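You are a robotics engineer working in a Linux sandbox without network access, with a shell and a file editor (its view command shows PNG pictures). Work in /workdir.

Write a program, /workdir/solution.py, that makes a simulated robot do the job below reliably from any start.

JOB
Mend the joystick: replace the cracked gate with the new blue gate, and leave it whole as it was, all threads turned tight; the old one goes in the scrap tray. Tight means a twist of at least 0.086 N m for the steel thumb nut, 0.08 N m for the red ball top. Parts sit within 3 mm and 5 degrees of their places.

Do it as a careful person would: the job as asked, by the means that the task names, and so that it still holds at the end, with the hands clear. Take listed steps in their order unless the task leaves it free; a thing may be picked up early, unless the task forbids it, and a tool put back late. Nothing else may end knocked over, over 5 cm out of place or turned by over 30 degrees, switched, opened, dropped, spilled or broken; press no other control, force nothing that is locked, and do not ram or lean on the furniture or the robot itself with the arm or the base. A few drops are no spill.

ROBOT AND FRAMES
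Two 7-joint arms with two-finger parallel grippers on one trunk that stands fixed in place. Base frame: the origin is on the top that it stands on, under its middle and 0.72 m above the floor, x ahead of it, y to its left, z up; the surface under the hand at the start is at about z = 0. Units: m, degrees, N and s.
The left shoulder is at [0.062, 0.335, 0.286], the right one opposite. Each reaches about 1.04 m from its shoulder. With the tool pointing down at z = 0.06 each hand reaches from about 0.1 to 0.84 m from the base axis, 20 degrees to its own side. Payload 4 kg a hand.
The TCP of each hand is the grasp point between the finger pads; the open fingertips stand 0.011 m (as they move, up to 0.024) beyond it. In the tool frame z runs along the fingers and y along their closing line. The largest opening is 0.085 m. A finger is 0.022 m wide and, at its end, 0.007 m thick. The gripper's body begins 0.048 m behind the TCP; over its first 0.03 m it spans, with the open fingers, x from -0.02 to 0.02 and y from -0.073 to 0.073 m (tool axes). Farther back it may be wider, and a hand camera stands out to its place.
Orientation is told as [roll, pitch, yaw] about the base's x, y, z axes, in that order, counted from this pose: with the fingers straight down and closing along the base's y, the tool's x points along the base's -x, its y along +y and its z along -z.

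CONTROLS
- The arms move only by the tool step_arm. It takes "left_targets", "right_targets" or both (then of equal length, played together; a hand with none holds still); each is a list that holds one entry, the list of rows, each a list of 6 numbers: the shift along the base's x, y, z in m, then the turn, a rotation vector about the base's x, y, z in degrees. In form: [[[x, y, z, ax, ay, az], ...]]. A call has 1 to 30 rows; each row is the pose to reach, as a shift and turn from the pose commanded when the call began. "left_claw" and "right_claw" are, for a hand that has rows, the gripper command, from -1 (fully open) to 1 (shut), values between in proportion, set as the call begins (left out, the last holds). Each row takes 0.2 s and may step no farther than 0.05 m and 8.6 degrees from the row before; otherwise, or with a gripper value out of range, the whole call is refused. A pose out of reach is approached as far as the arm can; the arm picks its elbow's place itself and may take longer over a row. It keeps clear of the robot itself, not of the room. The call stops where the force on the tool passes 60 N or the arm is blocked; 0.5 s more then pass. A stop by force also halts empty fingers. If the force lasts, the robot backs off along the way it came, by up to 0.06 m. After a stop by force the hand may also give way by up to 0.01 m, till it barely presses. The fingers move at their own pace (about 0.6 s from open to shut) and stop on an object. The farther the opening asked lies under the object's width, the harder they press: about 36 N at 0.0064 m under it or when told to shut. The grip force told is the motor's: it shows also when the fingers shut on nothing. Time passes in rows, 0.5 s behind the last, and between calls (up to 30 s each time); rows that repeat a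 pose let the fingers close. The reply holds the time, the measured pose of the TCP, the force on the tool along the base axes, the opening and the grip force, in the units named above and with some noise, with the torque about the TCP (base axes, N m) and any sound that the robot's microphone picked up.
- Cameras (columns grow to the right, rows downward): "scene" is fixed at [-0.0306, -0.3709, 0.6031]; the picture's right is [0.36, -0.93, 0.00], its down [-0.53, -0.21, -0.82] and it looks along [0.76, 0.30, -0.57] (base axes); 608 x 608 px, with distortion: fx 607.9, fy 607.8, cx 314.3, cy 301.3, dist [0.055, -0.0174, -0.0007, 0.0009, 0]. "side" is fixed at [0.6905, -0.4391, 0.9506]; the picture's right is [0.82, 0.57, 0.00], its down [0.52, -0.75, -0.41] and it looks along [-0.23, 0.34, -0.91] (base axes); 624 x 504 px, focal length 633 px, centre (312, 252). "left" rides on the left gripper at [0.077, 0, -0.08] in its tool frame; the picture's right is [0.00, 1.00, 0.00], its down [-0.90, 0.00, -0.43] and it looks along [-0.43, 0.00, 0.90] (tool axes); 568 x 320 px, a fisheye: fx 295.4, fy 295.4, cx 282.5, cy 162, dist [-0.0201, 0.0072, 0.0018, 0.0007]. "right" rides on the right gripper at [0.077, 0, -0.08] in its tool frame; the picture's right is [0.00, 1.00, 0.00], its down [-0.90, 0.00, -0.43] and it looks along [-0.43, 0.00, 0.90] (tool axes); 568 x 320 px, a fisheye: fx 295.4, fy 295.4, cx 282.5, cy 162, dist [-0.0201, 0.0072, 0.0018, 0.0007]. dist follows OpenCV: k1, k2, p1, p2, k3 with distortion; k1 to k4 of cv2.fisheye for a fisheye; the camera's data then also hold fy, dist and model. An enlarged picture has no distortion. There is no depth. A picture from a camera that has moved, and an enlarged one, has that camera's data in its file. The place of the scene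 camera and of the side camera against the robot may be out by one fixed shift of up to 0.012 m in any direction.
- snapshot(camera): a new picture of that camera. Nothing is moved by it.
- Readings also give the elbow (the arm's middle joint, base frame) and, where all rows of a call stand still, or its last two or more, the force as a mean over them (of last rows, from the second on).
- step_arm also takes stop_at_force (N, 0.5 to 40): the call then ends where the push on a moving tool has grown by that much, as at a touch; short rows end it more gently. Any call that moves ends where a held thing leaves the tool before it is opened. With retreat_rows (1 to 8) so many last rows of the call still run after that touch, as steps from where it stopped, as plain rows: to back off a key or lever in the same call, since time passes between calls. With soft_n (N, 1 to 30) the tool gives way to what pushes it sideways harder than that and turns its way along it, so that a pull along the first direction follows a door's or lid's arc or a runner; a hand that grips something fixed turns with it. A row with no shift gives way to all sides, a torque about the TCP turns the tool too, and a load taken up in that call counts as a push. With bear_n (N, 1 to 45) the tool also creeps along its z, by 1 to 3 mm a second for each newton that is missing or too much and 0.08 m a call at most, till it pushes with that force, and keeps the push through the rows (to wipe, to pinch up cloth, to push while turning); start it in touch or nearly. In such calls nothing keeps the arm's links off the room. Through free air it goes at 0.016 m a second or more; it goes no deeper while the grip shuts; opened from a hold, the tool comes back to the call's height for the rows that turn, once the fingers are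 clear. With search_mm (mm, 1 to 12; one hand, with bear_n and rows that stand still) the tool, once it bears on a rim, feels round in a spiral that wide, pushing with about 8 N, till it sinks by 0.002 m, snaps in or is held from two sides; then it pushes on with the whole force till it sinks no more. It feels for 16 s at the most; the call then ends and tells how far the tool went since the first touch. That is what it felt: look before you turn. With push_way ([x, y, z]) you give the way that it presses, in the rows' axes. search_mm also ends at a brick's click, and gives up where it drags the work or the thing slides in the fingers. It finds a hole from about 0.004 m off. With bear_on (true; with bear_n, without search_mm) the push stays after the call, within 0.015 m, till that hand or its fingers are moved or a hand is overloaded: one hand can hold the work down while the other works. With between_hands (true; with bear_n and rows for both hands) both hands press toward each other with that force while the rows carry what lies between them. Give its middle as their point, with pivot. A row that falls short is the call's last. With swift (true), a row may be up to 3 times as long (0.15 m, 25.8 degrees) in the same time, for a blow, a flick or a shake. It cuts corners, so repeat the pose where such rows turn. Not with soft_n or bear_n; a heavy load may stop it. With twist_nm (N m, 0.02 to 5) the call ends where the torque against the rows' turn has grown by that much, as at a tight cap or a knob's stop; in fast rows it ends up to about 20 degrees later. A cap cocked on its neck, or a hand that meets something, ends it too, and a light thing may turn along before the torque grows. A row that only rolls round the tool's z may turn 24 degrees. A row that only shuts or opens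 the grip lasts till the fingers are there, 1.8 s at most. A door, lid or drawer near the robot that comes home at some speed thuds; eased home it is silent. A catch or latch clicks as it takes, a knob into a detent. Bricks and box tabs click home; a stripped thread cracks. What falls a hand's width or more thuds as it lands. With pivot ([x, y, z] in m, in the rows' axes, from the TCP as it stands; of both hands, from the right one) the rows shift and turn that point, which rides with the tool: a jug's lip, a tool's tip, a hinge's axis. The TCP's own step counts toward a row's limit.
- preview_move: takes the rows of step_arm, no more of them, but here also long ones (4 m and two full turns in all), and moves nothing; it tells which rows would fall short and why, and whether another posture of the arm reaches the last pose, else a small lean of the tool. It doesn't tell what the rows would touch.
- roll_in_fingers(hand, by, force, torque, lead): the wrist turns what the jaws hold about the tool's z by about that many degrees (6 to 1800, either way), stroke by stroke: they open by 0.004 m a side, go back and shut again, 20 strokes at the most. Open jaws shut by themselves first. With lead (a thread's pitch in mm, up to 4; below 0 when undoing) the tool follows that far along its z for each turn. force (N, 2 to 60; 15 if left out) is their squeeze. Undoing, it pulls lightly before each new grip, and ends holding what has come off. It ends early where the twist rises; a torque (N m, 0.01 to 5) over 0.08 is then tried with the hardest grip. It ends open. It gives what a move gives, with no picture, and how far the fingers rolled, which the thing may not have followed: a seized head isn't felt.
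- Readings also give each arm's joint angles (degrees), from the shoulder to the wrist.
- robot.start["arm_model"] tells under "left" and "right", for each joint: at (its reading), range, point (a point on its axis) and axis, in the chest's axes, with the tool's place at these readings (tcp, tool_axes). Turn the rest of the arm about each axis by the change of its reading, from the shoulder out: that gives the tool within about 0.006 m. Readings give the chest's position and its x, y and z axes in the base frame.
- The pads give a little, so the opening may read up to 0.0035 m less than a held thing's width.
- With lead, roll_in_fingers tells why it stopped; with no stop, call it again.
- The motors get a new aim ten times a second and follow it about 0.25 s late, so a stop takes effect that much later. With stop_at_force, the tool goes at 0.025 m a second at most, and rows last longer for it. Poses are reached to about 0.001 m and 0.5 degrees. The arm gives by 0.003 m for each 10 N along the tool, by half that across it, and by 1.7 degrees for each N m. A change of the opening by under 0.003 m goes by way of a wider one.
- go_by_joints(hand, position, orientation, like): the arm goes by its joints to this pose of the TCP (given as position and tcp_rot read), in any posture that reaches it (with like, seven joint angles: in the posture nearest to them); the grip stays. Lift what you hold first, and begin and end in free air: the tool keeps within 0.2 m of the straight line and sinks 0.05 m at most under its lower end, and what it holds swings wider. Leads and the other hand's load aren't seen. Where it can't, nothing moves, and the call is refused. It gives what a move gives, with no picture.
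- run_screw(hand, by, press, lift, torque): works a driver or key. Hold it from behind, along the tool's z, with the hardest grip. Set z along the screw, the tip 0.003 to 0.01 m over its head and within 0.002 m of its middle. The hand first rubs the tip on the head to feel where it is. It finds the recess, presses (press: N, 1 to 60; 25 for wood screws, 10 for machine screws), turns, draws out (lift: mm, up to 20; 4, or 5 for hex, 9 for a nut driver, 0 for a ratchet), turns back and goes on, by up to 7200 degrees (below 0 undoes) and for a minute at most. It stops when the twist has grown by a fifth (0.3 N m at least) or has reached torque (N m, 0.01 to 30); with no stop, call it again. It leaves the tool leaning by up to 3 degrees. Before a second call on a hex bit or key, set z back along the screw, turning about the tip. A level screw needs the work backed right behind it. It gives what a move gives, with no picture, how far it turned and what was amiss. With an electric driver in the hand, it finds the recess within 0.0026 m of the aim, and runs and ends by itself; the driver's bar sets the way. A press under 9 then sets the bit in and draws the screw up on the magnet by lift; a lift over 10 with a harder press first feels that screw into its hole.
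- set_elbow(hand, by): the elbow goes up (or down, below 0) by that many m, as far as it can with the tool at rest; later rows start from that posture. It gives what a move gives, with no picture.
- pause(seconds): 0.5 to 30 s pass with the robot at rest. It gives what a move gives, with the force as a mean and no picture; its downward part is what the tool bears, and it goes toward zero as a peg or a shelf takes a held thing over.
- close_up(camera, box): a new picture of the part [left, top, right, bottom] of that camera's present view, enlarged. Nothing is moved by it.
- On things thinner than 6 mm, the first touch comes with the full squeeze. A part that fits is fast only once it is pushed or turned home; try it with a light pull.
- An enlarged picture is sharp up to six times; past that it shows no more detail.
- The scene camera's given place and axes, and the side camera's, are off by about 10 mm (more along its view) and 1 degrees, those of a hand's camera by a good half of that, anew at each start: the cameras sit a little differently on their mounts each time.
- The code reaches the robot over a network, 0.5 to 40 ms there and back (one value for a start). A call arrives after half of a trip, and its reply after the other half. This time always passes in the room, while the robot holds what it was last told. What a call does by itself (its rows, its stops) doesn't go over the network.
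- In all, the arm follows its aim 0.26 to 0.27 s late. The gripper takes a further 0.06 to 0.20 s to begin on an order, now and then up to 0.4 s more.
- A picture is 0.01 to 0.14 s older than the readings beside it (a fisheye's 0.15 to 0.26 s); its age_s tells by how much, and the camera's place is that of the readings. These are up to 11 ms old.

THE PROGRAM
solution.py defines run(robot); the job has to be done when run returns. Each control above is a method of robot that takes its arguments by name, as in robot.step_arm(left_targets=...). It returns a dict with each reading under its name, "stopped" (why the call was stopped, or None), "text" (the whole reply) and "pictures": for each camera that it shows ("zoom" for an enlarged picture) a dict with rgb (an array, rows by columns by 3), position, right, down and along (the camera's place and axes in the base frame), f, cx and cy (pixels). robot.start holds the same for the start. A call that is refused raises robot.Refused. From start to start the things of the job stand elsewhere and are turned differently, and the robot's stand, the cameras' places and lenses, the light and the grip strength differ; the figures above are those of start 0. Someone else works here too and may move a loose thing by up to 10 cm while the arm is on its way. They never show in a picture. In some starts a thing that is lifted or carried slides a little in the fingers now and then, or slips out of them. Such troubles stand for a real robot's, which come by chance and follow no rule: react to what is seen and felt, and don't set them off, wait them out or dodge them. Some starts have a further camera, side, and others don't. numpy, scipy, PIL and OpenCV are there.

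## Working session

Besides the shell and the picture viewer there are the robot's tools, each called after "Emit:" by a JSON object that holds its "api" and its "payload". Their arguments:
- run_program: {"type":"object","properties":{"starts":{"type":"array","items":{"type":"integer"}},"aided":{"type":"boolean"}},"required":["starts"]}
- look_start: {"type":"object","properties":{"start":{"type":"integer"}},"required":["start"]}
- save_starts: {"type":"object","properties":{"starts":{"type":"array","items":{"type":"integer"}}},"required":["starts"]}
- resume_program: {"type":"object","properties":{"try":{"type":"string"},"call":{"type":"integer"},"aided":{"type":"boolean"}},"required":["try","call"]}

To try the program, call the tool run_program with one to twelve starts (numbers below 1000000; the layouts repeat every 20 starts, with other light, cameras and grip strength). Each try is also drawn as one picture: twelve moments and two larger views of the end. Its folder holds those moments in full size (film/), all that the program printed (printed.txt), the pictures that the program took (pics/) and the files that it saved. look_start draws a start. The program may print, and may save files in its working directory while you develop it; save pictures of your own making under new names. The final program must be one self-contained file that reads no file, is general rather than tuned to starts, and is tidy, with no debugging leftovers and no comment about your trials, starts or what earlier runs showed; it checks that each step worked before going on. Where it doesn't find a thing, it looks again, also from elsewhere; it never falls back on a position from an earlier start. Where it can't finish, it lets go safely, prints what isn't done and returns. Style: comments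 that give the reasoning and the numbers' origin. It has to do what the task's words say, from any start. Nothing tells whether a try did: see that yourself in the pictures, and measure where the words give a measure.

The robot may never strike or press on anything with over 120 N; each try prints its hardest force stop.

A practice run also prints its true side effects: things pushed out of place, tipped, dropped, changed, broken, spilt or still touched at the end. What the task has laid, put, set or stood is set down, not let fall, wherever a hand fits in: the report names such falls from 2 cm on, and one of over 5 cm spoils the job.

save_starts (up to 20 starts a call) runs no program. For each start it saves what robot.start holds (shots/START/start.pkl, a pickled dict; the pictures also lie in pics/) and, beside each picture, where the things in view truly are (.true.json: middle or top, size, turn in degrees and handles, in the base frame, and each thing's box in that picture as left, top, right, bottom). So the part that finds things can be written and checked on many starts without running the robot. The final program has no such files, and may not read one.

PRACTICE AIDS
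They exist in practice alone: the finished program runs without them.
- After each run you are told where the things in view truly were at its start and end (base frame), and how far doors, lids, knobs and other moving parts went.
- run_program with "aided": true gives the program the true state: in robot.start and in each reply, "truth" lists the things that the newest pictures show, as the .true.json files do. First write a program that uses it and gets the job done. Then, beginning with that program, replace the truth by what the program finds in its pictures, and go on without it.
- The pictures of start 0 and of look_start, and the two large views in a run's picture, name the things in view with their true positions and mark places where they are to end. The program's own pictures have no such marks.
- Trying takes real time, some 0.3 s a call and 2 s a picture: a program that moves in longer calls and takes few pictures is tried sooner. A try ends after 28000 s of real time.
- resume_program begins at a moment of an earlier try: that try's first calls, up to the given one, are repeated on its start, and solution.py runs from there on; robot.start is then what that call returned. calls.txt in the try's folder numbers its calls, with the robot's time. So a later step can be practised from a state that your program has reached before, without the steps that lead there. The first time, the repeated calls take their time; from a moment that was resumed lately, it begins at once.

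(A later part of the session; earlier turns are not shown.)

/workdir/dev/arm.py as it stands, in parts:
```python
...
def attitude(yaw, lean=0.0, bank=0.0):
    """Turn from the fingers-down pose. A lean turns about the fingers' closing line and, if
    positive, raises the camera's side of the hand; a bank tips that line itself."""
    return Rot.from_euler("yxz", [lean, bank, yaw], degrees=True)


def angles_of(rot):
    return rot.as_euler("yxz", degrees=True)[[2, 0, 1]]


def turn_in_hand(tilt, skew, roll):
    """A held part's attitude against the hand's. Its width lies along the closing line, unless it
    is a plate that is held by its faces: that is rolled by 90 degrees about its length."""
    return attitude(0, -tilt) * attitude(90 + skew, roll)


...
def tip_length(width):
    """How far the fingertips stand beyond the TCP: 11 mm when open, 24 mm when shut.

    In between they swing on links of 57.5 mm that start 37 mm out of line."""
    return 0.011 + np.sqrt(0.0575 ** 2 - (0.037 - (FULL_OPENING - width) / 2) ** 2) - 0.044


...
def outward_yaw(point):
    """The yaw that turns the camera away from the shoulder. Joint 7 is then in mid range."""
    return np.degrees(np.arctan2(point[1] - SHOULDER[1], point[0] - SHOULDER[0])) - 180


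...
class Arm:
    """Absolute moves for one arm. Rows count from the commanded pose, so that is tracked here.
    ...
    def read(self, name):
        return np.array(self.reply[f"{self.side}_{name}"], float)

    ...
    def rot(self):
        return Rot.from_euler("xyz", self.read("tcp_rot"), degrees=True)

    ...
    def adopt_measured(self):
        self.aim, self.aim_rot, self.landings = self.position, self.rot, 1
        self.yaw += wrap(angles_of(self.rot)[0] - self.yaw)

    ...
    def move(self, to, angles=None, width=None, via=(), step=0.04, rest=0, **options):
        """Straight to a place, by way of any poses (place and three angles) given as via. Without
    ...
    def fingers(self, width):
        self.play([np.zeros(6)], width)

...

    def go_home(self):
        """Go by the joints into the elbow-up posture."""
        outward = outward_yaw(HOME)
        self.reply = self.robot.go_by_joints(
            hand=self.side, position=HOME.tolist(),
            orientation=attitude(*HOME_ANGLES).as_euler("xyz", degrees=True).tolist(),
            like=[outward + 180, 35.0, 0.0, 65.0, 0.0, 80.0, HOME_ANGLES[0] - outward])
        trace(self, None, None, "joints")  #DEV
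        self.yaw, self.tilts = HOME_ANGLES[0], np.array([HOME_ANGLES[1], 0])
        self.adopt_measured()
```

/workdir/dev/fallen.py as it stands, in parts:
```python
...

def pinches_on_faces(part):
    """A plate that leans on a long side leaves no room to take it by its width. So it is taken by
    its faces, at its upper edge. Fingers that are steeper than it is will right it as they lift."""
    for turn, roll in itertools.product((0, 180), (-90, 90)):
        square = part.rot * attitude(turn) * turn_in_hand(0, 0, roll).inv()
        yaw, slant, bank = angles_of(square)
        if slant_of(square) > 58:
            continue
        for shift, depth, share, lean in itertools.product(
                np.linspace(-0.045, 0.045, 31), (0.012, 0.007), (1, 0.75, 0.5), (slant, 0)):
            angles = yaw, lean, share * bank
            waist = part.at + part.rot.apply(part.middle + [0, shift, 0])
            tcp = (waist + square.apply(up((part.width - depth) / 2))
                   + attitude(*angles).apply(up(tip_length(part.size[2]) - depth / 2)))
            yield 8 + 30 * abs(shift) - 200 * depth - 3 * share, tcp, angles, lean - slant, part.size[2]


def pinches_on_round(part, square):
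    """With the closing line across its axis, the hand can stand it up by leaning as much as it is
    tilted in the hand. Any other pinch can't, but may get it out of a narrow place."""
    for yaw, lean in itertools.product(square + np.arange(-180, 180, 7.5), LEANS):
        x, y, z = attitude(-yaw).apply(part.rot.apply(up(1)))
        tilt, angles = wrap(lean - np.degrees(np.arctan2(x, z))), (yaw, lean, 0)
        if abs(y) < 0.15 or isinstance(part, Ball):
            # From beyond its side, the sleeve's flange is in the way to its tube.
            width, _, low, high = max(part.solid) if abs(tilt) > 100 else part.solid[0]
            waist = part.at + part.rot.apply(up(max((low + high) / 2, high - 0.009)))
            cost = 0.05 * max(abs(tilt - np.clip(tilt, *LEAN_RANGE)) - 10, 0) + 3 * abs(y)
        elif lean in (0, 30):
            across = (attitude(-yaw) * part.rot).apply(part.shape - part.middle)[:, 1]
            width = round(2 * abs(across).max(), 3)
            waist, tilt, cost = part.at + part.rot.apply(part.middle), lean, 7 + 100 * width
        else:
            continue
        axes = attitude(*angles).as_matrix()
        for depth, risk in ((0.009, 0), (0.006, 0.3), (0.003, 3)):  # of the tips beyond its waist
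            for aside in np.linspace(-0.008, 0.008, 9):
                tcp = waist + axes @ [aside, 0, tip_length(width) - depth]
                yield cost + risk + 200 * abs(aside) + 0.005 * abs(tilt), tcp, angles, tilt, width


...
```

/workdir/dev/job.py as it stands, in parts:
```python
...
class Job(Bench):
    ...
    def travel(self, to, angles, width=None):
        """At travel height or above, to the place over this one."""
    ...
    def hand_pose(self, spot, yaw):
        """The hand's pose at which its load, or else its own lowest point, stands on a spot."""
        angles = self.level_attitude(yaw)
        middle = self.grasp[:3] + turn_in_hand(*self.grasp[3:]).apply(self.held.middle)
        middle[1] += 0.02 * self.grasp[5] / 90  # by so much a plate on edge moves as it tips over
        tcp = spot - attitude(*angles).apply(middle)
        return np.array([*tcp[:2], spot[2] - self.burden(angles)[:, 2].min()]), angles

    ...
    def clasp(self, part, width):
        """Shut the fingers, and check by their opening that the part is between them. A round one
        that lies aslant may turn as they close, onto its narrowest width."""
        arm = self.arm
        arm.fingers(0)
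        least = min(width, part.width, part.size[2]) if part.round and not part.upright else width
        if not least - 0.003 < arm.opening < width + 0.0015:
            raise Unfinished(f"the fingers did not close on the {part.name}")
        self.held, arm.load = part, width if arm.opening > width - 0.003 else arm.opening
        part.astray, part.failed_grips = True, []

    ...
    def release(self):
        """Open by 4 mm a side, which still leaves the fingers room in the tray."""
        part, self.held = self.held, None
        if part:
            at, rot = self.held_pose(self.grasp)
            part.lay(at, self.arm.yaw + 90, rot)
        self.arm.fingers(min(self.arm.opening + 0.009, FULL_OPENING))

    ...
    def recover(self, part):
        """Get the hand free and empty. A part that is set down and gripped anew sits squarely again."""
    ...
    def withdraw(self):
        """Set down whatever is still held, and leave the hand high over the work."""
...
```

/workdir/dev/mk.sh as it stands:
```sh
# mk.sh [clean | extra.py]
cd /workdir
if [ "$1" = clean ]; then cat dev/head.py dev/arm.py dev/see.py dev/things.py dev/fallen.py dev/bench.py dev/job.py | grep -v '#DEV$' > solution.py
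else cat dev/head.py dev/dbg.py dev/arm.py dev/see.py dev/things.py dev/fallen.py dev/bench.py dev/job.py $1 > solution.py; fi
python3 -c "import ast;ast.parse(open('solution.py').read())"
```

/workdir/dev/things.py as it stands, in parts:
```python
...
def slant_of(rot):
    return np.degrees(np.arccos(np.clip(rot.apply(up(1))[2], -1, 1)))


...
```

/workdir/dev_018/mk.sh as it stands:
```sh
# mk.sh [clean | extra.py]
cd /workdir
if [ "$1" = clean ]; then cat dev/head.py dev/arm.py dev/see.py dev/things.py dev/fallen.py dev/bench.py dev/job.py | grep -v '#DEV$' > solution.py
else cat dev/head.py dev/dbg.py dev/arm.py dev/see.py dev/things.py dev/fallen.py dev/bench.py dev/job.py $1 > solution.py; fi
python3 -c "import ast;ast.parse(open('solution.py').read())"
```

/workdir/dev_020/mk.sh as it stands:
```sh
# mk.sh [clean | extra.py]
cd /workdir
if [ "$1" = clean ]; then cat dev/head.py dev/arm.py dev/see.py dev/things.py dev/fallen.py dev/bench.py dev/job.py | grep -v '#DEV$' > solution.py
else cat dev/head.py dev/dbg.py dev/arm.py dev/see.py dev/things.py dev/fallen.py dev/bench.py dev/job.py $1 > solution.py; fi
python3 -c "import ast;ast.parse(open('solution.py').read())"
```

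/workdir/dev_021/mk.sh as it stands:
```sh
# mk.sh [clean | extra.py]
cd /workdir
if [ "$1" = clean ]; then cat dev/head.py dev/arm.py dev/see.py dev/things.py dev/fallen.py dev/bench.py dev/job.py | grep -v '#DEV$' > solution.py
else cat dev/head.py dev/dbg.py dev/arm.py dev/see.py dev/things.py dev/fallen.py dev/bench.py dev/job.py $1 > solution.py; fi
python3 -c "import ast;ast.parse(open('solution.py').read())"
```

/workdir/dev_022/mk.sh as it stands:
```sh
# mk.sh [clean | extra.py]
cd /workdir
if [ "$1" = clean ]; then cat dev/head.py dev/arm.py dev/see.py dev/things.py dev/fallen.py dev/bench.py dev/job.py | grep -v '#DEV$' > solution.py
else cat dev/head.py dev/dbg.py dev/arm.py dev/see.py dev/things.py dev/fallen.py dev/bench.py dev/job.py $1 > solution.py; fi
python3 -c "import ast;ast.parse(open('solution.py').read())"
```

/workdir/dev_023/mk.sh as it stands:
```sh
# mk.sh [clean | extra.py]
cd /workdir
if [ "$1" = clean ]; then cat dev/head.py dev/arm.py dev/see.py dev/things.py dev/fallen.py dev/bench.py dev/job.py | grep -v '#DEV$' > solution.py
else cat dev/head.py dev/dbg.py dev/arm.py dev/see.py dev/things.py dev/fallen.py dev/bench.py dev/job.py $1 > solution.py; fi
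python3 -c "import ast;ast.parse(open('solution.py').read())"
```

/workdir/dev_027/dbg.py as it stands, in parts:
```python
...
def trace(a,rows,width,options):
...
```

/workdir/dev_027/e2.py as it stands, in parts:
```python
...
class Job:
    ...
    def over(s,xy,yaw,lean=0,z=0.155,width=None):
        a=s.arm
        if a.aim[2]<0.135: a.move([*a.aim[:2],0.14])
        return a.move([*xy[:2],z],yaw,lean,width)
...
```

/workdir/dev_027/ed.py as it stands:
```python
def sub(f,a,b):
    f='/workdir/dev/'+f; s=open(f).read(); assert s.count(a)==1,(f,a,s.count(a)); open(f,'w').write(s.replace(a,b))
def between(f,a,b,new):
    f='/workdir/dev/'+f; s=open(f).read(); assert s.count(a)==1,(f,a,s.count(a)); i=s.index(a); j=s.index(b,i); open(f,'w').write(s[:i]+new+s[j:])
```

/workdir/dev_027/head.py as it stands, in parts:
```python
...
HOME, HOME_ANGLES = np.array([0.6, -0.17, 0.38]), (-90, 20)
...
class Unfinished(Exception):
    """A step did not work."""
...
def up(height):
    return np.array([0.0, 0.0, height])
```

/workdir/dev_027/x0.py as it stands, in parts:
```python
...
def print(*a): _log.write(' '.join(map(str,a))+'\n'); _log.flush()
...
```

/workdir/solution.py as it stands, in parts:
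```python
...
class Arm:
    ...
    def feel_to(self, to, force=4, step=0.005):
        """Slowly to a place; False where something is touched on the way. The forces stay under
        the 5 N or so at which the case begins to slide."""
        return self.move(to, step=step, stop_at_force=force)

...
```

```bash
cd /workdir && python3 - <<'E'
exec(open('dev/ed.py').read())
sub('job.py','''        middle[1] += 0.02 * self.grasp[5] / 90  # by so much a plate on edge moves as it tips over
''','')
between('fallen.py','def pinches_on_faces(part):','def pinches_on_round','''def pinches_on_faces(part):
    """A plate that leans on a long side leaves no room to take it by its width. So it is taken by
    its faces, at its upper edge. Fingers that bank by half of what would be square to it still
    right it as they lift, and the wrist is then less apt to flip over."""
    for turn, roll in itertools.product((0, 180), (-90, 90)):
        square = part.rot * attitude(turn) * turn_in_hand(0, 0, roll).inv()
        if slant_of(square) > 58:
            continue
        yaw, slant, bank = angles_of(square)
        for shift, depth, share, lean in itertools.product(
                np.linspace(-0.045, 0.045, 31), (0.014, 0.011, 0.007), (0.5, 0.75, 1), (slant, 0)):
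            angles = yaw, lean, share * bank
            waist = part.at + part.rot.apply(part.middle + [0, shift, 0])
            tcp = (waist + square.apply(up((part.width - depth) / 2))
                   + attitude(*angles).apply(up(tip_length(part.size[2]) - depth / 2)))
            yield 6 + 30 * abs(shift) - 200 * depth + 3 * share, tcp, angles, lean - slant, part.size[2]


''')
between('job.py','''        """Shut the fingers, and check by their opening''','''            raise Unfinished(f"the fingers did not close''','''        """Shut the fingers, and check by their opening that the part is between them. Of parts that
        lie aslant, a round one may turn onto its narrowest width, and a plate be caught askew."""
        arm = self.arm
        arm.fingers(0)
        least = min(width, part.width, part.size[2]) if part.round and not part.upright else width
        most = width + (0.0015 if part.round or part.upright else 0.005)
        if not least - 0.003 < arm.opening < most:
''')
between('arm.py','    def go_home(self):','        trace(self, None, None','''    def go_by_joints(self, to, angles):
        """Into the elbow-up posture."""
        outward = outward_yaw(to)
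        self.reply = self.robot.go_by_joints(
            hand=self.side, position=to.tolist(),
            orientation=attitude(*angles).as_euler("xyz", degrees=True).tolist(),
            like=[outward + 180, 35.0, 0.0, 65.0, 0.0, 100.0 - angles[1], angles[0] - outward])
''')
sub('arm.py','''        self.yaw, self.tilts = HOME_ANGLES[0], np.array([HOME_ANGLES[1], 0])
        self.adopt_measured()
''','''        self.yaw, self.tilts = angles[0], np.array([angles[1], 0])
        self.adopt_measured()

    def go_home(self):
        try:
            self.go_by_joints(HOME, HOME_ANGLES)
        except self.robot.Refused:
            # With the fingers along the forearm, the wrist turns over without swinging them wide.
            stretched = HOME + [0.15, 0.04, 0.17], (outward_yaw(HOME), 70)
            with suppress(OutOfReach):
                self.move(*stretched)
            self.go_by_joints(*stretched)
            self.go_by_joints(HOME, HOME_ANGLES)
''')
E
cat > dev/e10.py <<'E'



# ---- experiment: flipped wrists, and the way home from them
def run(robot):
    left = Arm(robot, "left")
    for stop in ([*left.aim[:2], 0.4], [0.36, 0.3, 0.42]):
        with suppress(Unfinished): left.move(stop)
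    job=Job(robot); arm=job.arm; arm.go_home(); A=np.array; J=lambda: np.round(arm.read('joint angles')).tolist()
    g=arm.go_by_joints
    def logged(*a):
        j=J()
        try: g(*a); print('   ok',j,'->',J())
        except robot.Refused as e: print('   refused',j); raise
    arm.go_by_joints=logged
    for first,then in [((-62,0,48),[((0.56,-0.04,0.2),(-89,0,18)),((0.56,-0.04,0.2),(-260,0,18)),((0.58,-0.225,0.2),(-62,0,18))]),
                       ((-100,0,55),[((0.55,-0.35,0.2),(-89,0,18)),((0.55,-0.35,0.2),(-30,0,18))]),
                       ((-150,60,0),[((0.5,-0.1,0.2),(-120,0,0)),((0.5,-0.1,0.2),(-260,0,0))]),
                       ((-190,60,0),[((0.45,-0.3,0.2),(-230,0,0)),((0.45,-0.3,0.2),(-60,0,0))])]:
        try:
            arm.move(A([0.608,-0.214,0.215]),(-137,20)); arm.move(A([0.597,-0.222,0.19]),first)
            for p,a in then:
                with suppress(OutOfReach): arm.move(A(p),a)
            print(first,J())
            with suppress(OutOfReach): arm.move(HOME)
            arm.go_home()
        except Exception as e: print('FAILED',repr(e))
E
sh dev/mk.sh dev/e10.py
```

```text
(no output)
```

Emit:
{"api": "run_program", "payload": {"starts": [292], "aided": true}}

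```text
start 292: the program ran to its end; ended at 101 s after 29 calls; force stops 0; side effects: none; picture: runs/029_start292/film.png
truly, at the start (base frame, m): joystick case middle [0.66, -0.167, 0.05], turned 28.0 degrees; blue gate middle [0.847, -0.063, 0.02], turned 10.0 degrees; clear gate cover middle [0.6, -0.199, 0.05], turned 28.0 degrees; white dust sleeve middle [0.6, -0.199, 0.067], turned 28.0 degrees; steel thumb nut middle [0.619, -0.234, 0.059], turned 28.0 degrees; steel thumb nut middle [0.582, -0.163, 0.059], turned 28.0 degrees; red ball top middle [0.6, -0.199, 0.099], turned 28.0 degrees; cracked gate middle [0.6, -0.199, 0.042], turned 28.0 degrees; scrap top [0.417, -0.159, 0.011], turned 10.0 degrees; scrap tray middle [0.417, -0.159, 0.02], turned 10.0 degrees; leaflet middle [0.656, 0.185, 0.133], turned 0.0 degrees; joystick repair board middle [0.646, -0.159, 0.008], turned 10.0 degrees; orange t-shirt middle [0.181, 0.008, 0.028]
truly, at the end (base frame, m): joystick case middle [0.66, -0.167, 0.05], turned 28.0 degrees; blue gate middle [0.847, -0.063, 0.02], turned 10.0 degrees; clear gate cover middle [0.6, -0.199, 0.05], turned 28.0 degrees; white dust sleeve middle [0.6, -0.199, 0.067], turned 28.0 degrees; steel thumb nut middle [0.619, -0.234, 0.059], turned 28.0 degrees; steel thumb nut middle [0.582, -0.163, 0.059], turned 28.0 degrees; red ball top middle [0.6, -0.199, 0.099], turned 28.0 degrees; cracked gate middle [0.6, -0.199, 0.042], turned 28.0 degrees; scrap top [0.417, -0.159, 0.011], turned 10.0 degrees; joystick repair board middle [0.646, -0.159, 0.008], turned 10.0 degrees; scrap tray middle [0.417, -0.159, 0.02], turned 10.0 degrees
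(-62, 0, 48) [9.0, 25.0, 2.0, 98.0, -10.0, 40.0, 118.0]
   ok [17.0, 22.0, 4.0, 68.0, -7.0, 73.0, 106.0] -> [1.0, 34.0, -11.0, 50.0, -14.0, 93.0, 79.0]
(-100, 0, 55) [-51.0, 43.0, -65.0, 94.0, 28.0, 56.0, 133.0]
   ok [-20.0, 37.0, -62.0, 60.0, 24.0, 82.0, 118.0] -> [1.0, 34.0, -11.0, 50.0, -14.0, 93.0, 79.0]
(-150, 60, 0) [52.0, 34.0, 40.0, 86.0, -23.0, 68.0, -88.0]
   ok [30.0, 40.0, 39.0, 40.0, -25.0, 106.0, -85.0] -> [1.0, 33.0, -9.0, 51.0, -15.0, 92.0, 80.0]
(-190, 60, 0) [-33.0, 81.0, -122.0, 105.0, -109.0, -117.0, 175.0]
   ok [-32.0, 80.0, -122.0, 104.0, -109.0, -117.0, 176.0] -> [0.0, 34.0, -12.0, 51.0, -13.0, 92.0, 79.0]
```

```bash
cd /workdir && python3 - <<'E'
s=open('dev/e10.py').read()
s=s[:s.index("    g=arm.go_by_joints")]+'''    g=arm.go_by_joints; deny=[0]
    def logged(*a):
        j=J()
        if deny[0]: deny[0]=0; raise robot.Refused('test')
        try: g(*a); print('   ok',j,'->',J())
        except robot.Refused as e: print('   refused',j); raise
    arm.go_by_joints=logged
    W=[((0.56,-0.04,0.2),(-89,0,18)),((0.56,-0.04,0.2),(-260,0,18)),((0.58,-0.225,0.2),(-62,0,18))]
    for d,then in [(0,W),(1,W),(1,W[:1]),(1,[((0.55,-0.35,0.2),(-89,0,18)),((0.55,-0.35,0.2),(-30,0,18))]),(1,[((0.45,-0.3,0.2),(-230,0,0)),((0.45,-0.3,0.2),(-60,0,0))])]:
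        try:
            arm.move(A([0.597,-0.222,0.2]),(-62,0,48))
            arm.reply=robot.go_by_joints(hand='right',position=[0.597,-0.222,0.2],orientation=[48,0,-62],like=[0,30,20,115,55,-36,55]); arm.adopt_measured(); print(J())
            for p,a in then:
                with suppress(OutOfReach): arm.move(A(p),a)
            with suppress(OutOfReach): arm.move(HOME)
            print(J()); deny[0]=d
            arm.go_home()
        except Exception as e: print('FAILED',repr(e))
'''
open('dev/e10.py','w').write(s)
E
sh dev/mk.sh dev/e10.py
```

```text
(no output)
```

Emit:
{"api": "run_program", "payload": {"starts": [292], "aided": true}}

```text
start 292: the program ran to its end; ended at 171 s after 46 calls; force stops 0; side effects: none; picture: runs/030_start292/film.png
truly, at the start (base frame, m): joystick case middle [0.66, -0.167, 0.05], turned 28.0 degrees; blue gate middle [0.847, -0.063, 0.02], turned 10.0 degrees; clear gate cover middle [0.6, -0.199, 0.05], turned 28.0 degrees; white dust sleeve middle [0.6, -0.199, 0.067], turned 28.0 degrees; steel thumb nut middle [0.619, -0.234, 0.059], turned 28.0 degrees; steel thumb nut middle [0.582, -0.163, 0.059], turned 28.0 degrees; red ball top middle [0.6, -0.199, 0.099], turned 28.0 degrees; cracked gate middle [0.6, -0.199, 0.042], turned 28.0 degrees; scrap top [0.417, -0.159, 0.011], turned 10.0 degrees; scrap tray middle [0.417, -0.159, 0.02], turned 10.0 degrees; leaflet middle [0.656, 0.185, 0.133], turned 0.0 degrees; joystick repair board middle [0.646, -0.159, 0.008], turned 10.0 degrees; orange t-shirt middle [0.181, 0.008, 0.028]
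truly, at the end (base frame, m): joystick case middle [0.66, -0.167, 0.05], turned 28.0 degrees; blue gate middle [0.847, -0.063, 0.02], turned 10.0 degrees; clear gate cover middle [0.6, -0.199, 0.05], turned 28.0 degrees; white dust sleeve middle [0.6, -0.199, 0.067], turned 28.0 degrees; steel thumb nut middle [0.619, -0.234, 0.059], turned 28.0 degrees; steel thumb nut middle [0.582, -0.163, 0.059], turned 28.0 degrees; red ball top middle [0.6, -0.199, 0.099], turned 28.0 degrees; cracked gate middle [0.6, -0.199, 0.042], turned 28.0 degrees; scrap top [0.417, -0.159, 0.011], turned 10.0 degrees; joystick repair board middle [0.646, -0.159, 0.008], turned 10.0 degrees; scrap tray middle [0.417, -0.159, 0.02], turned 10.0 degrees
[6.0, 23.0, 9.0, 125.0, 64.0, -27.0, 47.0]
[-16.0, 31.0, -58.0, 67.0, 29.0, 77.0, 83.0]
   ok [-16.0, 31.0, -58.0, 67.0, 29.0, 77.0, 83.0] -> [1.0, 34.0, -11.0, 51.0, -14.0, 93.0, 79.0]
[7.0, 23.0, 9.0, 125.0, 63.0, -27.0, 47.0]
[-17.0, 31.0, -58.0, 67.0, 28.0, 77.0, 83.0]
   ok [3.0, 17.0, -18.0, 80.0, 20.0, 14.0, -15.0] -> [7.0, 16.0, -12.0, 80.0, 15.0, 14.0, -12.0]
   ok [7.0, 16.0, -12.0, 80.0, 15.0, 14.0, -12.0] -> [0.0, 34.0, -13.0, 50.0, -12.0, 93.0, 79.0]
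[8.0, 23.0, 10.0, 125.0, 63.0, -27.0, 48.0]
[-6.0, 28.0, -46.0, 67.0, 30.0, 78.0, 55.0]
   ok [3.0, 17.0, -17.0, 80.0, 18.0, 14.0, -14.0] -> [6.0, 17.0, -13.0, 80.0, 14.0, 14.0, -11.0]
   ok [6.0, 17.0, -13.0, 80.0, 14.0, 14.0, -11.0] -> [0.0, 34.0, -12.0, 51.0, -13.0, 92.0, 78.0]
[7.0, 23.0, 10.0, 125.0, 64.0, -28.0, 46.0]
[25.0, 27.0, 29.0, 63.0, 152.0, -84.0, -30.0]
   ok [46.0, 18.0, 43.0, 82.0, 129.0, -20.0, -139.0] -> [5.0, 17.0, -14.0, 80.0, 16.0, 14.0, -13.0]
   ok [5.0, 17.0, -14.0, 80.0, 16.0, 14.0, -13.0] -> [1.0, 34.0, -11.0, 51.0, -14.0, 93.0, 79.0]
[7.0, 23.0, 9.0, 125.0, 63.0, -27.0, 47.0]
[22.0, 38.0, 16.0, 39.0, -10.0, 104.0, 108.0]
   ok [31.0, 16.0, 21.0, 81.0, -30.0, 15.0, 26.0] -> [7.0, 16.0, -12.0, 80.0, 13.0, 14.0, -10.0]
   ok [7.0, 16.0, -12.0, 80.0, 13.0, 14.0, -10.0] -> [0.0, 34.0, -13.0, 50.0, -13.0, 92.0, 79.0]
```

```bash
cd /workdir && python3 - <<'E'
exec(open('dev/ed.py').read())
between('job.py','    def withdraw(self):','def run(robot):','''    def withdraw(self):
        """Set down whatever is still held, and leave the hand open, high over the work."""
        for attempt in range(4):
            with suppress(Unfinished, self.robot.Refused):
                if self.held and attempt < 2:
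                    self.recover(self.held)
                elif self.held:  # with no way to a free place, it goes down where it is
                    self.arm.feel_to([*self.arm.aim[:2], 0], force=3)
                self.release()
                return self.travel(HOME, HOME_ANGLES)


''')
E
sh dev/mk.sh clean; python3 dev/unused.py; awk 'length>108{print FILENAME": "FNR": "length}' solution.py; wc -l solution.py; grep -nE "log\(|trace\(|keep\(|truth|open\(|DEV|trial|start [0-9]|runs?\b" solution.py | grep -v "def is_open\|self.is_open" | cut -c1-160
```

```text
unused run 2022
2042 solution.py
105:    In between they swing on links of 57.5 mm that start 37 mm out of line."""
883:    first, second = gaussian_filter(np.log(images + 30), 1, axes=(1, 2))
899:    """For edges that run along these complex directions: what to multiply an edge field by to get
948:    # sought a second time, without the edges that run within 7 degrees of the case's.
971:        trials = random.multivariate_normal(np.zeros(6), scatter, 150)
972:        turns = (Rot.from_rotvec(trials[:, 3:], degrees=True) * rot).inv().as_matrix()
976:            pixels, ahead = (view.project(middle + trials[:, None, :3] + p @ turns)
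981:        best = trials[np.argsort(-scores)[:15]]
1313:        shortest first. They run along the case's walls, or in steps of 30 degrees from these."""
1831:        The ball runs up against a hard stop, so it goes by single degrees. The nut's twist grows
1863:            raise Unfinished(f"the {part.name} did not run down to its seat")
2022:def run(robot):
```

```bash
cd /workdir && sed -i 's/\btrials\b/draws/g' dev/fallen.py && sh dev/mk.sh clean && mkdir -p dev/v4 dev_031 && cp solution.py dev/v4/solution_clean.py && cp dev/*.py dev_031/ && python3 -c "import solution"
```

```text
(no output)
```

Emit:
{"api": "run_program", "payload": {"starts": [403,404,405,406,407,408,409,410,411,412,413,414]}}

```text
start 403: the program ran to its end; ended at 1254 s after 653 calls; force stops 0; side effects: none; picture: runs/031_start403/film.png
truly, at the start (base frame, m): joystick case middle [0.629, -0.241, 0.05], turned 5.0 degrees; blue gate middle [0.846, -0.145, 0.02], turned 0.0 degrees; clear gate cover middle [0.561, -0.247, 0.05], turned 5.0 degrees; white dust sleeve middle [0.561, -0.247, 0.067], turned 5.0 degrees; steel thumb nut middle [0.565, -0.287, 0.059], turned 5.0 degrees; steel thumb nut middle [0.557, -0.207, 0.059], turned 5.0 degrees; red ball top middle [0.561, -0.247, 0.099], turned 5.0 degrees; cracked gate middle [0.561, -0.247, 0.042], turned 5.0 degrees; scrap top [0.406, -0.167, 0.011], turned 0.0 degrees; leaflet middle [0.525, 0.145, 0.133], turned 3.0 degrees; scrap tray middle [0.406, -0.167, 0.02], turned 0.0 degrees; orange t-shirt middle [0.181, 0.008, 0.028]; joystick repair board middle [0.631, -0.206, 0.008], turned 0.0 degrees
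truly, at the end (base frame, m): joystick case middle [0.627, -0.239, 0.05], turned 4.0 degrees; blue gate middle [0.559, -0.244, 0.042], turned 5.0 degrees; clear gate cover middle [0.56, -0.244, 0.05], turned 4.0 degrees; white dust sleeve middle [0.559, -0.244, 0.067], turned 5.0 degrees; steel thumb nut middle [0.563, -0.284, 0.059], turned -13.0 degrees; steel thumb nut middle [0.556, -0.205, 0.059], turned -73.0 degrees; red ball top middle [0.56, -0.244, 0.099], turned 11.0 degrees; cracked gate middle [0.406, -0.167, 0.016], turned 1.0 degrees; scrap top [0.406, -0.167, 0.011], turned 0.0 degrees; joystick repair board middle [0.631, -0.206, 0.008], turned 0.0 degrees; leaflet middle [0.525, 0.145, 0.133], turned 3.0 degrees; scrap tray middle [0.406, -0.167, 0.02], turned 0.0 degrees
Trouble with the second thumb nut: the fingers did not close on the second thumb nut.
The joystick is mended.

start 404: the program ran to its end; ended at 1264 s after 639 calls; force stops 0; side effects: none; picture: runs/031_start404/film.png
truly, at the start (base frame, m): joystick case middle [0.653, -0.193, 0.05], turned -4.0 degrees; blue gate middle [0.867, -0.145, 0.02], turned -1.0 degrees; clear gate cover middle [0.586, -0.188, 0.05], turned -4.0 degrees; white dust sleeve middle [0.586, -0.188, 0.067], turned -4.0 degrees; steel thumb nut middle [0.583, -0.228, 0.059], turned -4.0 degrees; steel thumb nut middle [0.588, -0.149, 0.059], turned -4.0 degrees; red ball top middle [0.586, -0.188, 0.099], turned -4.0 degrees; cracked gate middle [0.586, -0.188, 0.042], turned -4.0 degrees; scrap top [0.427, -0.158, 0.011], turned -1.0 degrees; leaflet middle [0.687, 0.187, 0.133], turned 11.0 degrees; scrap tray middle [0.427, -0.158, 0.02], turned -1.0 degrees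; joystick repair board middle [0.651, -0.202, 0.008], turned -1.0 degrees; orange t-shirt middle [0.181, 0.008, 0.028]
truly, at the end (base frame, m): joystick case middle [0.653, -0.194, 0.05], turned -4.0 degrees; blue gate middle [0.585, -0.19, 0.042], turned -4.0 degrees; clear gate cover middle [0.585, -0.189, 0.05], turned -4.0 degrees; white dust sleeve middle [0.585, -0.189, 0.067], turned -3.0 degrees; steel thumb nut middle [0.582, -0.229, 0.059], turned -26.0 degrees; steel thumb nut middle [0.588, -0.149, 0.059], turned -22.0 degrees; red ball top middle [0.585, -0.189, 0.099], turned -16.0 degrees; cracked gate middle [0.427, -0.156, 0.016], turned -1.0 degrees; scrap top [0.427, -0.158, 0.011], turned -1.0 degrees; joystick repair board middle [0.651, -0.202, 0.008], turned -1.0 degrees; scrap tray middle [0.427, -0.158, 0.02], turned -1.0 degrees
Trouble with the blue gate: it slipped out of the fingers.
The joystick is mended.

start 405: the program ran to its end; ended at 1766 s after 731 calls; force stops 0; side effects: none; picture: runs/031_start405/film.png
truly, at the start (base frame, m): joystick case middle [0.656, -0.156, 0.05], turned -2.0 degrees; blue gate middle [0.873, -0.131, 0.02], turned 1.0 degrees; clear gate cover middle [0.588, -0.154, 0.05], turned -2.0 degrees; white dust sleeve middle [0.588, -0.154, 0.067], turned -2.0 degrees; steel thumb nut middle [0.587, -0.194, 0.059], turned -2.0 degrees; steel thumb nut middle [0.589, -0.114, 0.059], turned -2.0 degrees; red ball top middle [0.588, -0.154, 0.099], turned -2.0 degrees; cracked gate middle [0.588, -0.154, 0.042], turned -2.0 degrees; scrap top [0.433, -0.161, 0.011], turned 1.0 degrees; scrap tray middle [0.433, -0.161, 0.02], turned 1.0 degrees; leaflet middle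 [0.612, 0.143, 0.133], turned 13.0 degrees; joystick repair board middle [0.659, -0.196, 0.008], turned 1.0 degrees; orange t-shirt middle [0.181, 0.008, 0.028]
truly, at the end (base frame, m): joystick case middle [0.656, -0.156, 0.05], turned -2.0 degrees; blue gate middle [0.588, -0.154, 0.042], turned -2.0 degrees; clear gate cover middle [0.588, -0.154, 0.05], turned -2.0 degrees; white dust sleeve middle [0.589, -0.153, 0.067], turned -2.0 degrees; steel thumb nut middle [0.587, -0.194, 0.059], turned -21.0 degrees; steel thumb nut middle [0.59, -0.114, 0.059], turned -20.0 degrees; red ball top middle [0.588, -0.154, 0.099], turned -13.0 degrees; cracked gate middle [0.434, -0.16, 0.016], turned 2.0 degrees; scrap top [0.434, -0.161, 0.011], turned 1.0 degrees; joystick repair board middle [0.66, -0.196, 0.008], turned 1.0 degrees; scrap tray middle [0.434, -0.161, 0.02], turned 1.0 degrees; leaflet middle [0.612, 0.143, 0.133], turned 13.0 degrees
Trouble with the gate cover: it slipped out of the fingers.
Trouble with the gate cover: the fingers did not close on the gate cover.
Trouble with the cracked gate: it slipped out of the fingers.
The joystick is mended.

start 406: the program ran to its end; ended at 1247 s after 661 calls; force stops 0; side effects: none; picture: runs/031_start406/film.png
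truly, at the start (base frame, m): joystick case middle [0.654, -0.157, 0.05], turned 2.0 degrees; blue gate middle [0.882, -0.139, 0.02], turned 0.0 degrees; clear gate cover middle [0.586, -0.16, 0.05], turned 2.0 degrees; white dust sleeve middle [0.586, -0.16, 0.067], turned 2.0 degrees; steel thumb nut middle [0.588, -0.2, 0.059], turned 2.0 degrees; steel thumb nut middle [0.585, -0.12, 0.059], turned 2.0 degrees; red ball top middle [0.586, -0.16, 0.099], turned 2.0 degrees; cracked gate middle [0.586, -0.16, 0.042], turned 2.0 degrees; scrap top [0.442, -0.162, 0.011], turned 0.0 degrees; scrap tray middle [0.442, -0.162, 0.02], turned 0.0 degrees; leaflet middle [0.644, 0.178, 0.133], turned 10.0 degrees; joystick repair board middle [0.667, -0.201, 0.008], turned 0.0 degrees; orange t-shirt middle [0.231, 0.008, 0.028]
truly, at the end (base frame, m): joystick case middle [0.655, -0.157, 0.05], turned 1.0 degrees; blue gate middle [0.587, -0.158, 0.042], turned 1.0 degrees; clear gate cover middle [0.587, -0.159, 0.05], turned 1.0 degrees; white dust sleeve middle [0.587, -0.158, 0.067], turned 1.0 degrees; steel thumb nut middle [0.588, -0.198, 0.059], turned -19.0 degrees; steel thumb nut middle [0.586, -0.118, 0.059], turned -16.0 degrees; red ball top middle [0.587, -0.158, 0.099], turned -4.0 degrees; cracked gate middle [0.443, -0.161, 0.016], turned 0.0 degrees; scrap top [0.443, -0.162, 0.011], turned 0.0 degrees; joystick repair board middle [0.668, -0.2, 0.008], turned 0.0 degrees; scrap tray middle [0.443, -0.162, 0.02], turned 0.0 degrees
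The joystick is mended.

start 407: the program ran to its end; ended at 1199 s after 605 calls; force stops 0; side effects: none; picture: runs/031_start407/film.png
truly, at the start (base frame, m): joystick case middle [0.64, -0.224, 0.05], turned -8.0 degrees; blue gate middle [0.837, -0.124, 0.02], turned 3.0 degrees; clear gate cover middle [0.572, -0.214, 0.05], turned -8.0 degrees; white dust sleeve middle [0.572, -0.214, 0.067], turned -8.0 degrees; steel thumb nut middle [0.566, -0.254, 0.059], turned -8.0 degrees; steel thumb nut middle [0.578, -0.175, 0.059], turned -8.0 degrees; red ball top middle [0.572, -0.214, 0.099], turned -8.0 degrees; cracked gate middle [0.572, -0.214, 0.042], turned -8.0 degrees; scrap top [0.399, -0.167, 0.011], turned 3.0 degrees; scrap tray middle [0.399, -0.167, 0.02], turned 3.0 degrees; leaflet middle [0.617, 0.16, 0.133], turned -9.0 degrees; joystick repair board middle [0.626, -0.195, 0.008], turned 3.0 degrees; orange t-shirt middle [0.181, 0.008, 0.028]
truly, at the end (base frame, m): joystick case middle [0.639, -0.225, 0.05], turned -8.0 degrees; blue gate middle [0.573, -0.216, 0.042], turned -8.0 degrees; clear gate cover middle [0.573, -0.216, 0.05], turned -8.0 degrees; white dust sleeve middle [0.572, -0.216, 0.067], turned -8.0 degrees; steel thumb nut middle [0.566, -0.256, 0.059], turned -23.0 degrees; steel thumb nut middle [0.577, -0.177, 0.059], turned -23.0 degrees; red ball top middle [0.572, -0.216, 0.099], turned -19.0 degrees; cracked gate middle [0.399, -0.164, 0.016], turned 4.0 degrees; scrap top [0.4, -0.167, 0.011], turned 3.0 degrees; joystick repair board middle [0.627, -0.195, 0.008], turned 3.0 degrees; scrap tray middle [0.4, -0.167, 0.02], turned 3.0 degrees; leaflet middle [0.617, 0.16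, 0.133], turned -9.0 degrees
The joystick is mended.

start 408: the program ran to its end; ended at 1163 s after 577 calls; force stops 0; side effects: none; picture: runs/031_start408/film.png
truly, at the start (base frame, m): joystick case middle [0.616, -0.15, 0.05], turned 0.0 degrees; blue gate middle [0.839, -0.143, 0.02], turned -1.0 degrees; clear gate cover middle [0.548, -0.15, 0.05], turned 0.0 degrees; white dust sleeve middle [0.548, -0.15, 0.067], turned 0.0 degrees; steel thumb nut middle [0.548, -0.19, 0.059], turned 0.0 degrees; steel thumb nut middle [0.547, -0.11, 0.059], turned 0.0 degrees; red ball top middle [0.548, -0.15, 0.099], turned 0.0 degrees; cracked gate middle [0.548, -0.15, 0.042], turned 0.0 degrees; scrap top [0.399, -0.158, 0.011], turned -1.0 degrees; leaflet middle [0.559, 0.147, 0.133], turned 10.0 degrees; scrap tray middle [0.399, -0.158, 0.02], turned -1.0 degrees; joystick repair board middle [0.623, -0.2, 0.008], turned -1.0 degrees; orange t-shirt middle [0.181, 0.008, 0.028]
truly, at the end (base frame, m): joystick case middle [0.616, -0.149, 0.05], turned 0.0 degrees; blue gate middle [0.549, -0.15, 0.042], turned 0.0 degrees; clear gate cover middle [0.548, -0.149, 0.05], turned 0.0 degrees; white dust sleeve middle [0.548, -0.149, 0.067], turned -5.0 degrees; steel thumb nut middle [0.548, -0.189, 0.059], turned -21.0 degrees; steel thumb nut middle [0.548, -0.109, 0.059], turned -16.0 degrees; red ball top middle [0.548, -0.149, 0.099], turned -12.0 degrees; cracked gate middle [0.4, -0.156, 0.016], turned -1.0 degrees; scrap top [0.4, -0.158, 0.011], turned -1.0 degrees; joystick repair board middle [0.624, -0.2, 0.008], turned -1.0 degrees; scrap tray middle [0.4, -0.158, 0.02], turned -1.0 degrees; leaflet middle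 [0.559, 0.147, 0.133], turned 10.0 degrees
The joystick is mended.

start 409: the program ran to its end; ended at 1190 s after 622 calls; force stops 0; side effects: none; picture: runs/031_start409/film.png
truly, at the start (base frame, m): joystick case middle [0.651, -0.169, 0.05], turned -1.0 degrees; blue gate middle [0.867, -0.142, 0.02], turned -1.0 degrees; clear gate cover middle [0.583, -0.168, 0.05], turned -1.0 degrees; white dust sleeve middle [0.583, -0.168, 0.067], turned -1.0 degrees; steel thumb nut middle [0.583, -0.208, 0.059], turned -1.0 degrees; steel thumb nut middle [0.584, -0.128, 0.059], turned -1.0 degrees; red ball top middle [0.583, -0.168, 0.099], turned -1.0 degrees; cracked gate middle [0.583, -0.168, 0.042], turned -1.0 degrees; scrap top [0.427, -0.157, 0.011], turned -1.0 degrees; leaflet middle [0.653, 0.179, 0.133], turned -2.0 degrees; scrap tray middle [0.427, -0.157, 0.02], turned -1.0 degrees; orange t-shirt middle [0.181, 0.008, 0.028]
truly, at the end (base frame, m): joystick case middle [0.651, -0.169, 0.05], turned -1.0 degrees; blue gate middle [0.583, -0.169, 0.042], turned -1.0 degrees; clear gate cover middle [0.583, -0.168, 0.05], turned -1.0 degrees; white dust sleeve middle [0.583, -0.168, 0.067], turned 0.0 degrees; steel thumb nut middle [0.582, -0.209, 0.059], turned -23.0 degrees; steel thumb nut middle [0.583, -0.129, 0.059], turned -18.0 degrees; red ball top middle [0.583, -0.169, 0.099], turned -9.0 degrees; cracked gate middle [0.426, -0.155, 0.016], turned -1.0 degrees; scrap top [0.427, -0.157, 0.011], turned -1.0 degrees; joystick repair board middle [0.651, -0.199, 0.008], turned -1.0 degrees; scrap tray middle [0.427, -0.157, 0.02], turned -1.0 degrees
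The joystick is mended.

start 410: the program ran to its end; ended at 1597 s after 786 calls; force stops 0; side effects: none; picture: runs/031_start410/film.png
truly, at the start (base frame, m): joystick case middle [0.687, -0.192, 0.05], turned 21.0 degrees; blue gate middle [0.86, -0.061, 0.02], turned 12.0 degrees; clear gate cover middle [0.624, -0.216, 0.05], turned 21.0 degrees; white dust sleeve middle [0.624, -0.216, 0.067], turned 21.0 degrees; steel thumb nut middle [0.638, -0.253, 0.059], turned 21.0 degrees; steel thumb nut middle [0.609, -0.179, 0.059], turned 21.0 degrees; red ball top middle [0.624, -0.216, 0.099], turned 21.0 degrees; cracked gate middle [0.624, -0.216, 0.042], turned 21.0 degrees; scrap top [0.435, -0.174, 0.011], turned 12.0 degrees; scrap tray middle [0.435, -0.174, 0.02], turned 12.0 degrees; leaflet middle [0.687, 0.182, 0.133], turned 5.0 degrees; joystick repair board middle [0.663, -0.165, 0.008], turned 12.0 degrees; orange t-shirt middle [0.181, 0.008, 0.028]
truly, at the end (base frame, m): joystick case middle [0.687, -0.191, 0.05], turned 21.0 degrees; blue gate middle [0.624, -0.216, 0.042], turned 21.0 degrees; clear gate cover middle [0.624, -0.216, 0.05], turned 21.0 degrees; white dust sleeve middle [0.623, -0.216, 0.067], turned 22.0 degrees; steel thumb nut middle [0.637, -0.253, 0.059], turned -131.0 degrees; steel thumb nut middle [0.609, -0.178, 0.059], turned -25.0 degrees; red ball top middle [0.623, -0.215, 0.099], turned 37.0 degrees; cracked gate middle [0.433, -0.172, 0.016], turned 12.0 degrees; scrap top [0.435, -0.174, 0.011], turned 12.0 degrees; joystick repair board middle [0.663, -0.165, 0.008], turned 12.0 degrees; scrap tray middle [0.435, -0.174, 0.02], turned 12.0 degrees
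Trouble with the first thumb nut: it slipped out of the fingers.
Trouble with the first thumb nut: the fingers met something over the first thumb nut.
Trouble with the first thumb nut: the fingers met something over the first thumb nut.
Trouble with the gate cover: it slipped out of the fingers.
Trouble with the cracked gate: it slipped out of the fingers.
The joystick is mended.

start 411: the program ran to its end; ended at 1499 s after 703 calls; force stops 0; side effects: none; picture: runs/031_start411/film.png
truly, at the start (base frame, m): joystick case middle [0.683, -0.179, 0.05], turned 7.0 degrees; blue gate middle [0.881, -0.122, 0.02], turned 3.0 degrees; clear gate cover middle [0.615, -0.187, 0.05], turned 7.0 degrees; white dust sleeve middle [0.615, -0.187, 0.067], turned 7.0 degrees; steel thumb nut middle [0.62, -0.227, 0.059], turned 7.0 degrees; steel thumb nut middle [0.611, -0.147, 0.059], turned 7.0 degrees; red ball top middle [0.615, -0.187, 0.099], turned 7.0 degrees; cracked gate middle [0.615, -0.187, 0.042], turned 7.0 degrees; scrap top [0.443, -0.165, 0.011], turned 3.0 degrees; leaflet middle [0.663, 0.164, 0.133], turned -15.0 degrees; scrap tray middle [0.443, -0.165, 0.02], turned 3.0 degrees; orange t-shirt middle [0.181, 0.008, 0.028]
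truly, at the end (base frame, m): joystick case middle [0.683, -0.179, 0.05], turned 6.0 degrees; blue gate middle [0.616, -0.186, 0.042], turned 6.0 degrees; clear gate cover middle [0.616, -0.186, 0.05], turned 6.0 degrees; white dust sleeve middle [0.616, -0.186, 0.067], turned 6.0 degrees; steel thumb nut middle [0.62, -0.226, 0.059], turned -15.0 degrees; steel thumb nut middle [0.611, -0.146, 0.059], turned -11.0 degrees; red ball top middle [0.615, -0.186, 0.099], turned 9.0 degrees; cracked gate middle [0.441, -0.165, 0.016], turned 3.0 degrees; scrap top [0.442, -0.165, 0.011], turned 3.0 degrees; joystick repair board middle [0.67, -0.193, 0.008], turned 3.0 degrees; scrap tray middle [0.442, -0.165, 0.02], turned 3.0 degrees; leaflet middle [0.663, 0.164, 0.133], turned -15.0 degrees
Trouble with the gate cover: it slipped out of the fingers.
Trouble with the gate cover: it slipped out of the fingers.
Trouble with the gate cover: it slipped out of the fingers.
The joystick is mended.

start 412: the program ran to its end; ended at 1185 s after 576 calls; force stops 0; side effects: none; picture: runs/031_start412/film.png
truly, at the start (base frame, m): joystick case middle [0.66, -0.167, 0.05], turned 28.0 degrees; blue gate middle [0.847, -0.063, 0.02], turned 10.0 degrees; clear gate cover middle [0.6, -0.199, 0.05], turned 28.0 degrees; white dust sleeve middle [0.6, -0.199, 0.067], turned 28.0 degrees; steel thumb nut middle [0.619, -0.234, 0.059], turned 28.0 degrees; steel thumb nut middle [0.582, -0.163, 0.059], turned 28.0 degrees; red ball top middle [0.6, -0.199, 0.099], turned 28.0 degrees; cracked gate middle [0.6, -0.199, 0.042], turned 28.0 degrees; scrap top [0.417, -0.159, 0.011], turned 10.0 degrees; scrap tray middle [0.417, -0.159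, 0.02], turned 10.0 degrees; leaflet middle [0.656, 0.185, 0.133], turned 0.0 degrees; joystick repair board middle [0.646, -0.159, 0.008], turned 10.0 degrees; orange t-shirt middle [0.181, 0.008, 0.028]
truly, at the end (base frame, m): joystick case middle [0.661, -0.168, 0.05], turned 27.0 degrees; blue gate middle [0.601, -0.199, 0.042], turned 27.0 degrees; clear gate cover middle [0.6, -0.198, 0.05], turned 27.0 degrees; white dust sleeve middle [0.6, -0.198, 0.067], turned -1.0 degrees; steel thumb nut middle [0.619, -0.234, 0.059], turned 45.0 degrees; steel thumb nut middle [0.582, -0.163, 0.059], turned 15.0 degrees; red ball top middle [0.6, -0.199, 0.099], turned 52.0 degrees; cracked gate middle [0.416, -0.158, 0.016], turned 11.0 degrees; scrap top [0.417, -0.159, 0.011], turned 10.0 degrees; joystick repair board middle [0.646, -0.16, 0.008], turned 10.0 degrees; scrap tray middle [0.417, -0.159, 0.02], turned 10.0 degrees
The joystick is mended.

start 413: the program ran to its end; ended at 1377 s after 479 calls; force stops 0; side effects: none; picture: runs/031_start413/film.png
truly, at the start (base frame, m): joystick case middle [0.634, -0.185, 0.05], turned 4.0 degrees; blue gate middle [0.855, -0.122, 0.02], turned 2.0 degrees; clear gate cover middle [0.566, -0.19, 0.05], turned 4.0 degrees; white dust sleeve middle [0.566, -0.19, 0.067], turned 4.0 degrees; steel thumb nut middle [0.568, -0.23, 0.059], turned 4.0 degrees; steel thumb nut middle [0.563, -0.15, 0.059], turned 4.0 degrees; red ball top middle [0.566, -0.19, 0.099], turned 4.0 degrees; cracked gate middle [0.566, -0.19, 0.042], turned 4.0 degrees; scrap top [0.416, -0.161, 0.011], turned 2.0 degrees; leaflet middle [0.602, 0.148, 0.133], turned -18.0 degrees; scrap tray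 middle [0.416, -0.161, 0.02], turned 2.0 degrees; orange t-shirt middle [0.181, 0.008, 0.028]; joystick repair board middle [0.643, -0.192, 0.008], turned 2.0 degrees
truly, at the end (base frame, m): joystick case middle [0.633, -0.185, 0.05], turned 4.0 degrees; blue gate middle [0.855, -0.122, 0.02], turned 2.0 degrees; clear gate cover middle [0.432, -0.294, 0.01], turned 2.0 degrees; white dust sleeve middle [0.533, -0.305, 0.021], turned 2.0 degrees; steel thumb nut middle [0.658, -0.299, 0.013], turned 19.0 degrees; steel thumb nut middle [0.543, -0.075, 0.013], turned -162.0 degrees; red ball top middle [0.592, -0.301, 0.023], turned -4.0 degrees; cracked gate middle [0.562, -0.195, 0.049], turned 78.0 degrees; scrap top [0.416, -0.161, 0.011], turned 2.0 degrees; joystick repair board middle [0.642, -0.191, 0.008], turned 2.0 degrees; scrap tray middle [0.416, -0.161, 0.02], turned 2.0 degrees; leaflet middle [0.602, 0.148, 0.133], turned -18.0 degrees
Trouble with the cracked gate: it slipped out of the fingers.
Trouble with the cracked gate: the fingers met something over the cracked gate.
Trouble with the cracked gate: the fingers met something over the cracked gate.
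Trouble with the cracked gate: the fingers met something over the cracked gate.
Trouble with the cracked gate: the cracked gate was not found.
Trouble with the cracked gate: the fingers met something over the cracked gate.
Trouble with the cracked gate: the fingers met something over the cracked gate.
Trouble with the cracked gate: the fingers met something over the cracked gate.
Stopped: gave up on the cracked gate. Not done: lay the cracked gate in the scrap tray; fit the blue gate; fit the gate cover; fit the second thumb nut; fit the first thumb nut; fit the dust sleeve; fit the ball top; check the scrap tray.

start 414: the program ran to its end; ended at 1380 s after 646 calls; force stops 0; side effects: none; picture: runs/031_start414/film.png
truly, at the start (base frame, m): joystick case middle [0.667, -0.212, 0.05], turned 0.0 degrees; blue gate middle [0.845, -0.107, 0.02], turned 4.0 degrees; clear gate cover middle [0.599, -0.212, 0.05], turned 0.0 degrees; white dust sleeve middle [0.599, -0.212, 0.067], turned 0.0 degrees; steel thumb nut middle [0.6, -0.252, 0.059], turned 0.0 degrees; steel thumb nut middle [0.599, -0.172, 0.059], turned 0.0 degrees; red ball top middle [0.599, -0.212, 0.099], turned 0.0 degrees; cracked gate middle [0.599, -0.212, 0.042], turned 0.0 degrees; scrap top [0.664, -0.009, 0.01], turned 118.0 degrees; leaflet middle [0.669, 0.181, 0.133], turned 0.0 degrees; scrap tray middle [0.664, -0.008, 0.018], turned 118.0 degrees; joystick repair board middle [0.634, -0.181, 0.008], turned 4.0 degrees
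truly, at the end (base frame, m): joystick case middle [0.668, -0.212, 0.05], turned 0.0 degrees; blue gate middle [0.6, -0.211, 0.042], turned 0.0 degrees; clear gate cover middle [0.6, -0.212, 0.05], turned 0.0 degrees; white dust sleeve middle [0.6, -0.212, 0.067], turned -25.0 degrees; steel thumb nut middle [0.6, -0.252, 0.059], turned -14.0 degrees; steel thumb nut middle [0.6, -0.172, 0.059], turned -19.0 degrees; red ball top middle [0.6, -0.212, 0.099], turned -4.0 degrees; cracked gate middle [0.662, -0.008, 0.015], turned 117.0 degrees; scrap top [0.665, -0.008, 0.009], turned 118.0 degrees; joystick repair board middle [0.635, -0.181, 0.008], turned 4.0 degrees; scrap tray middle [0.665, -0.007, 0.018], turned 118.0 degrees
Trouble with the blue gate: it slipped out of the fingers.
The joystick is mended.
```

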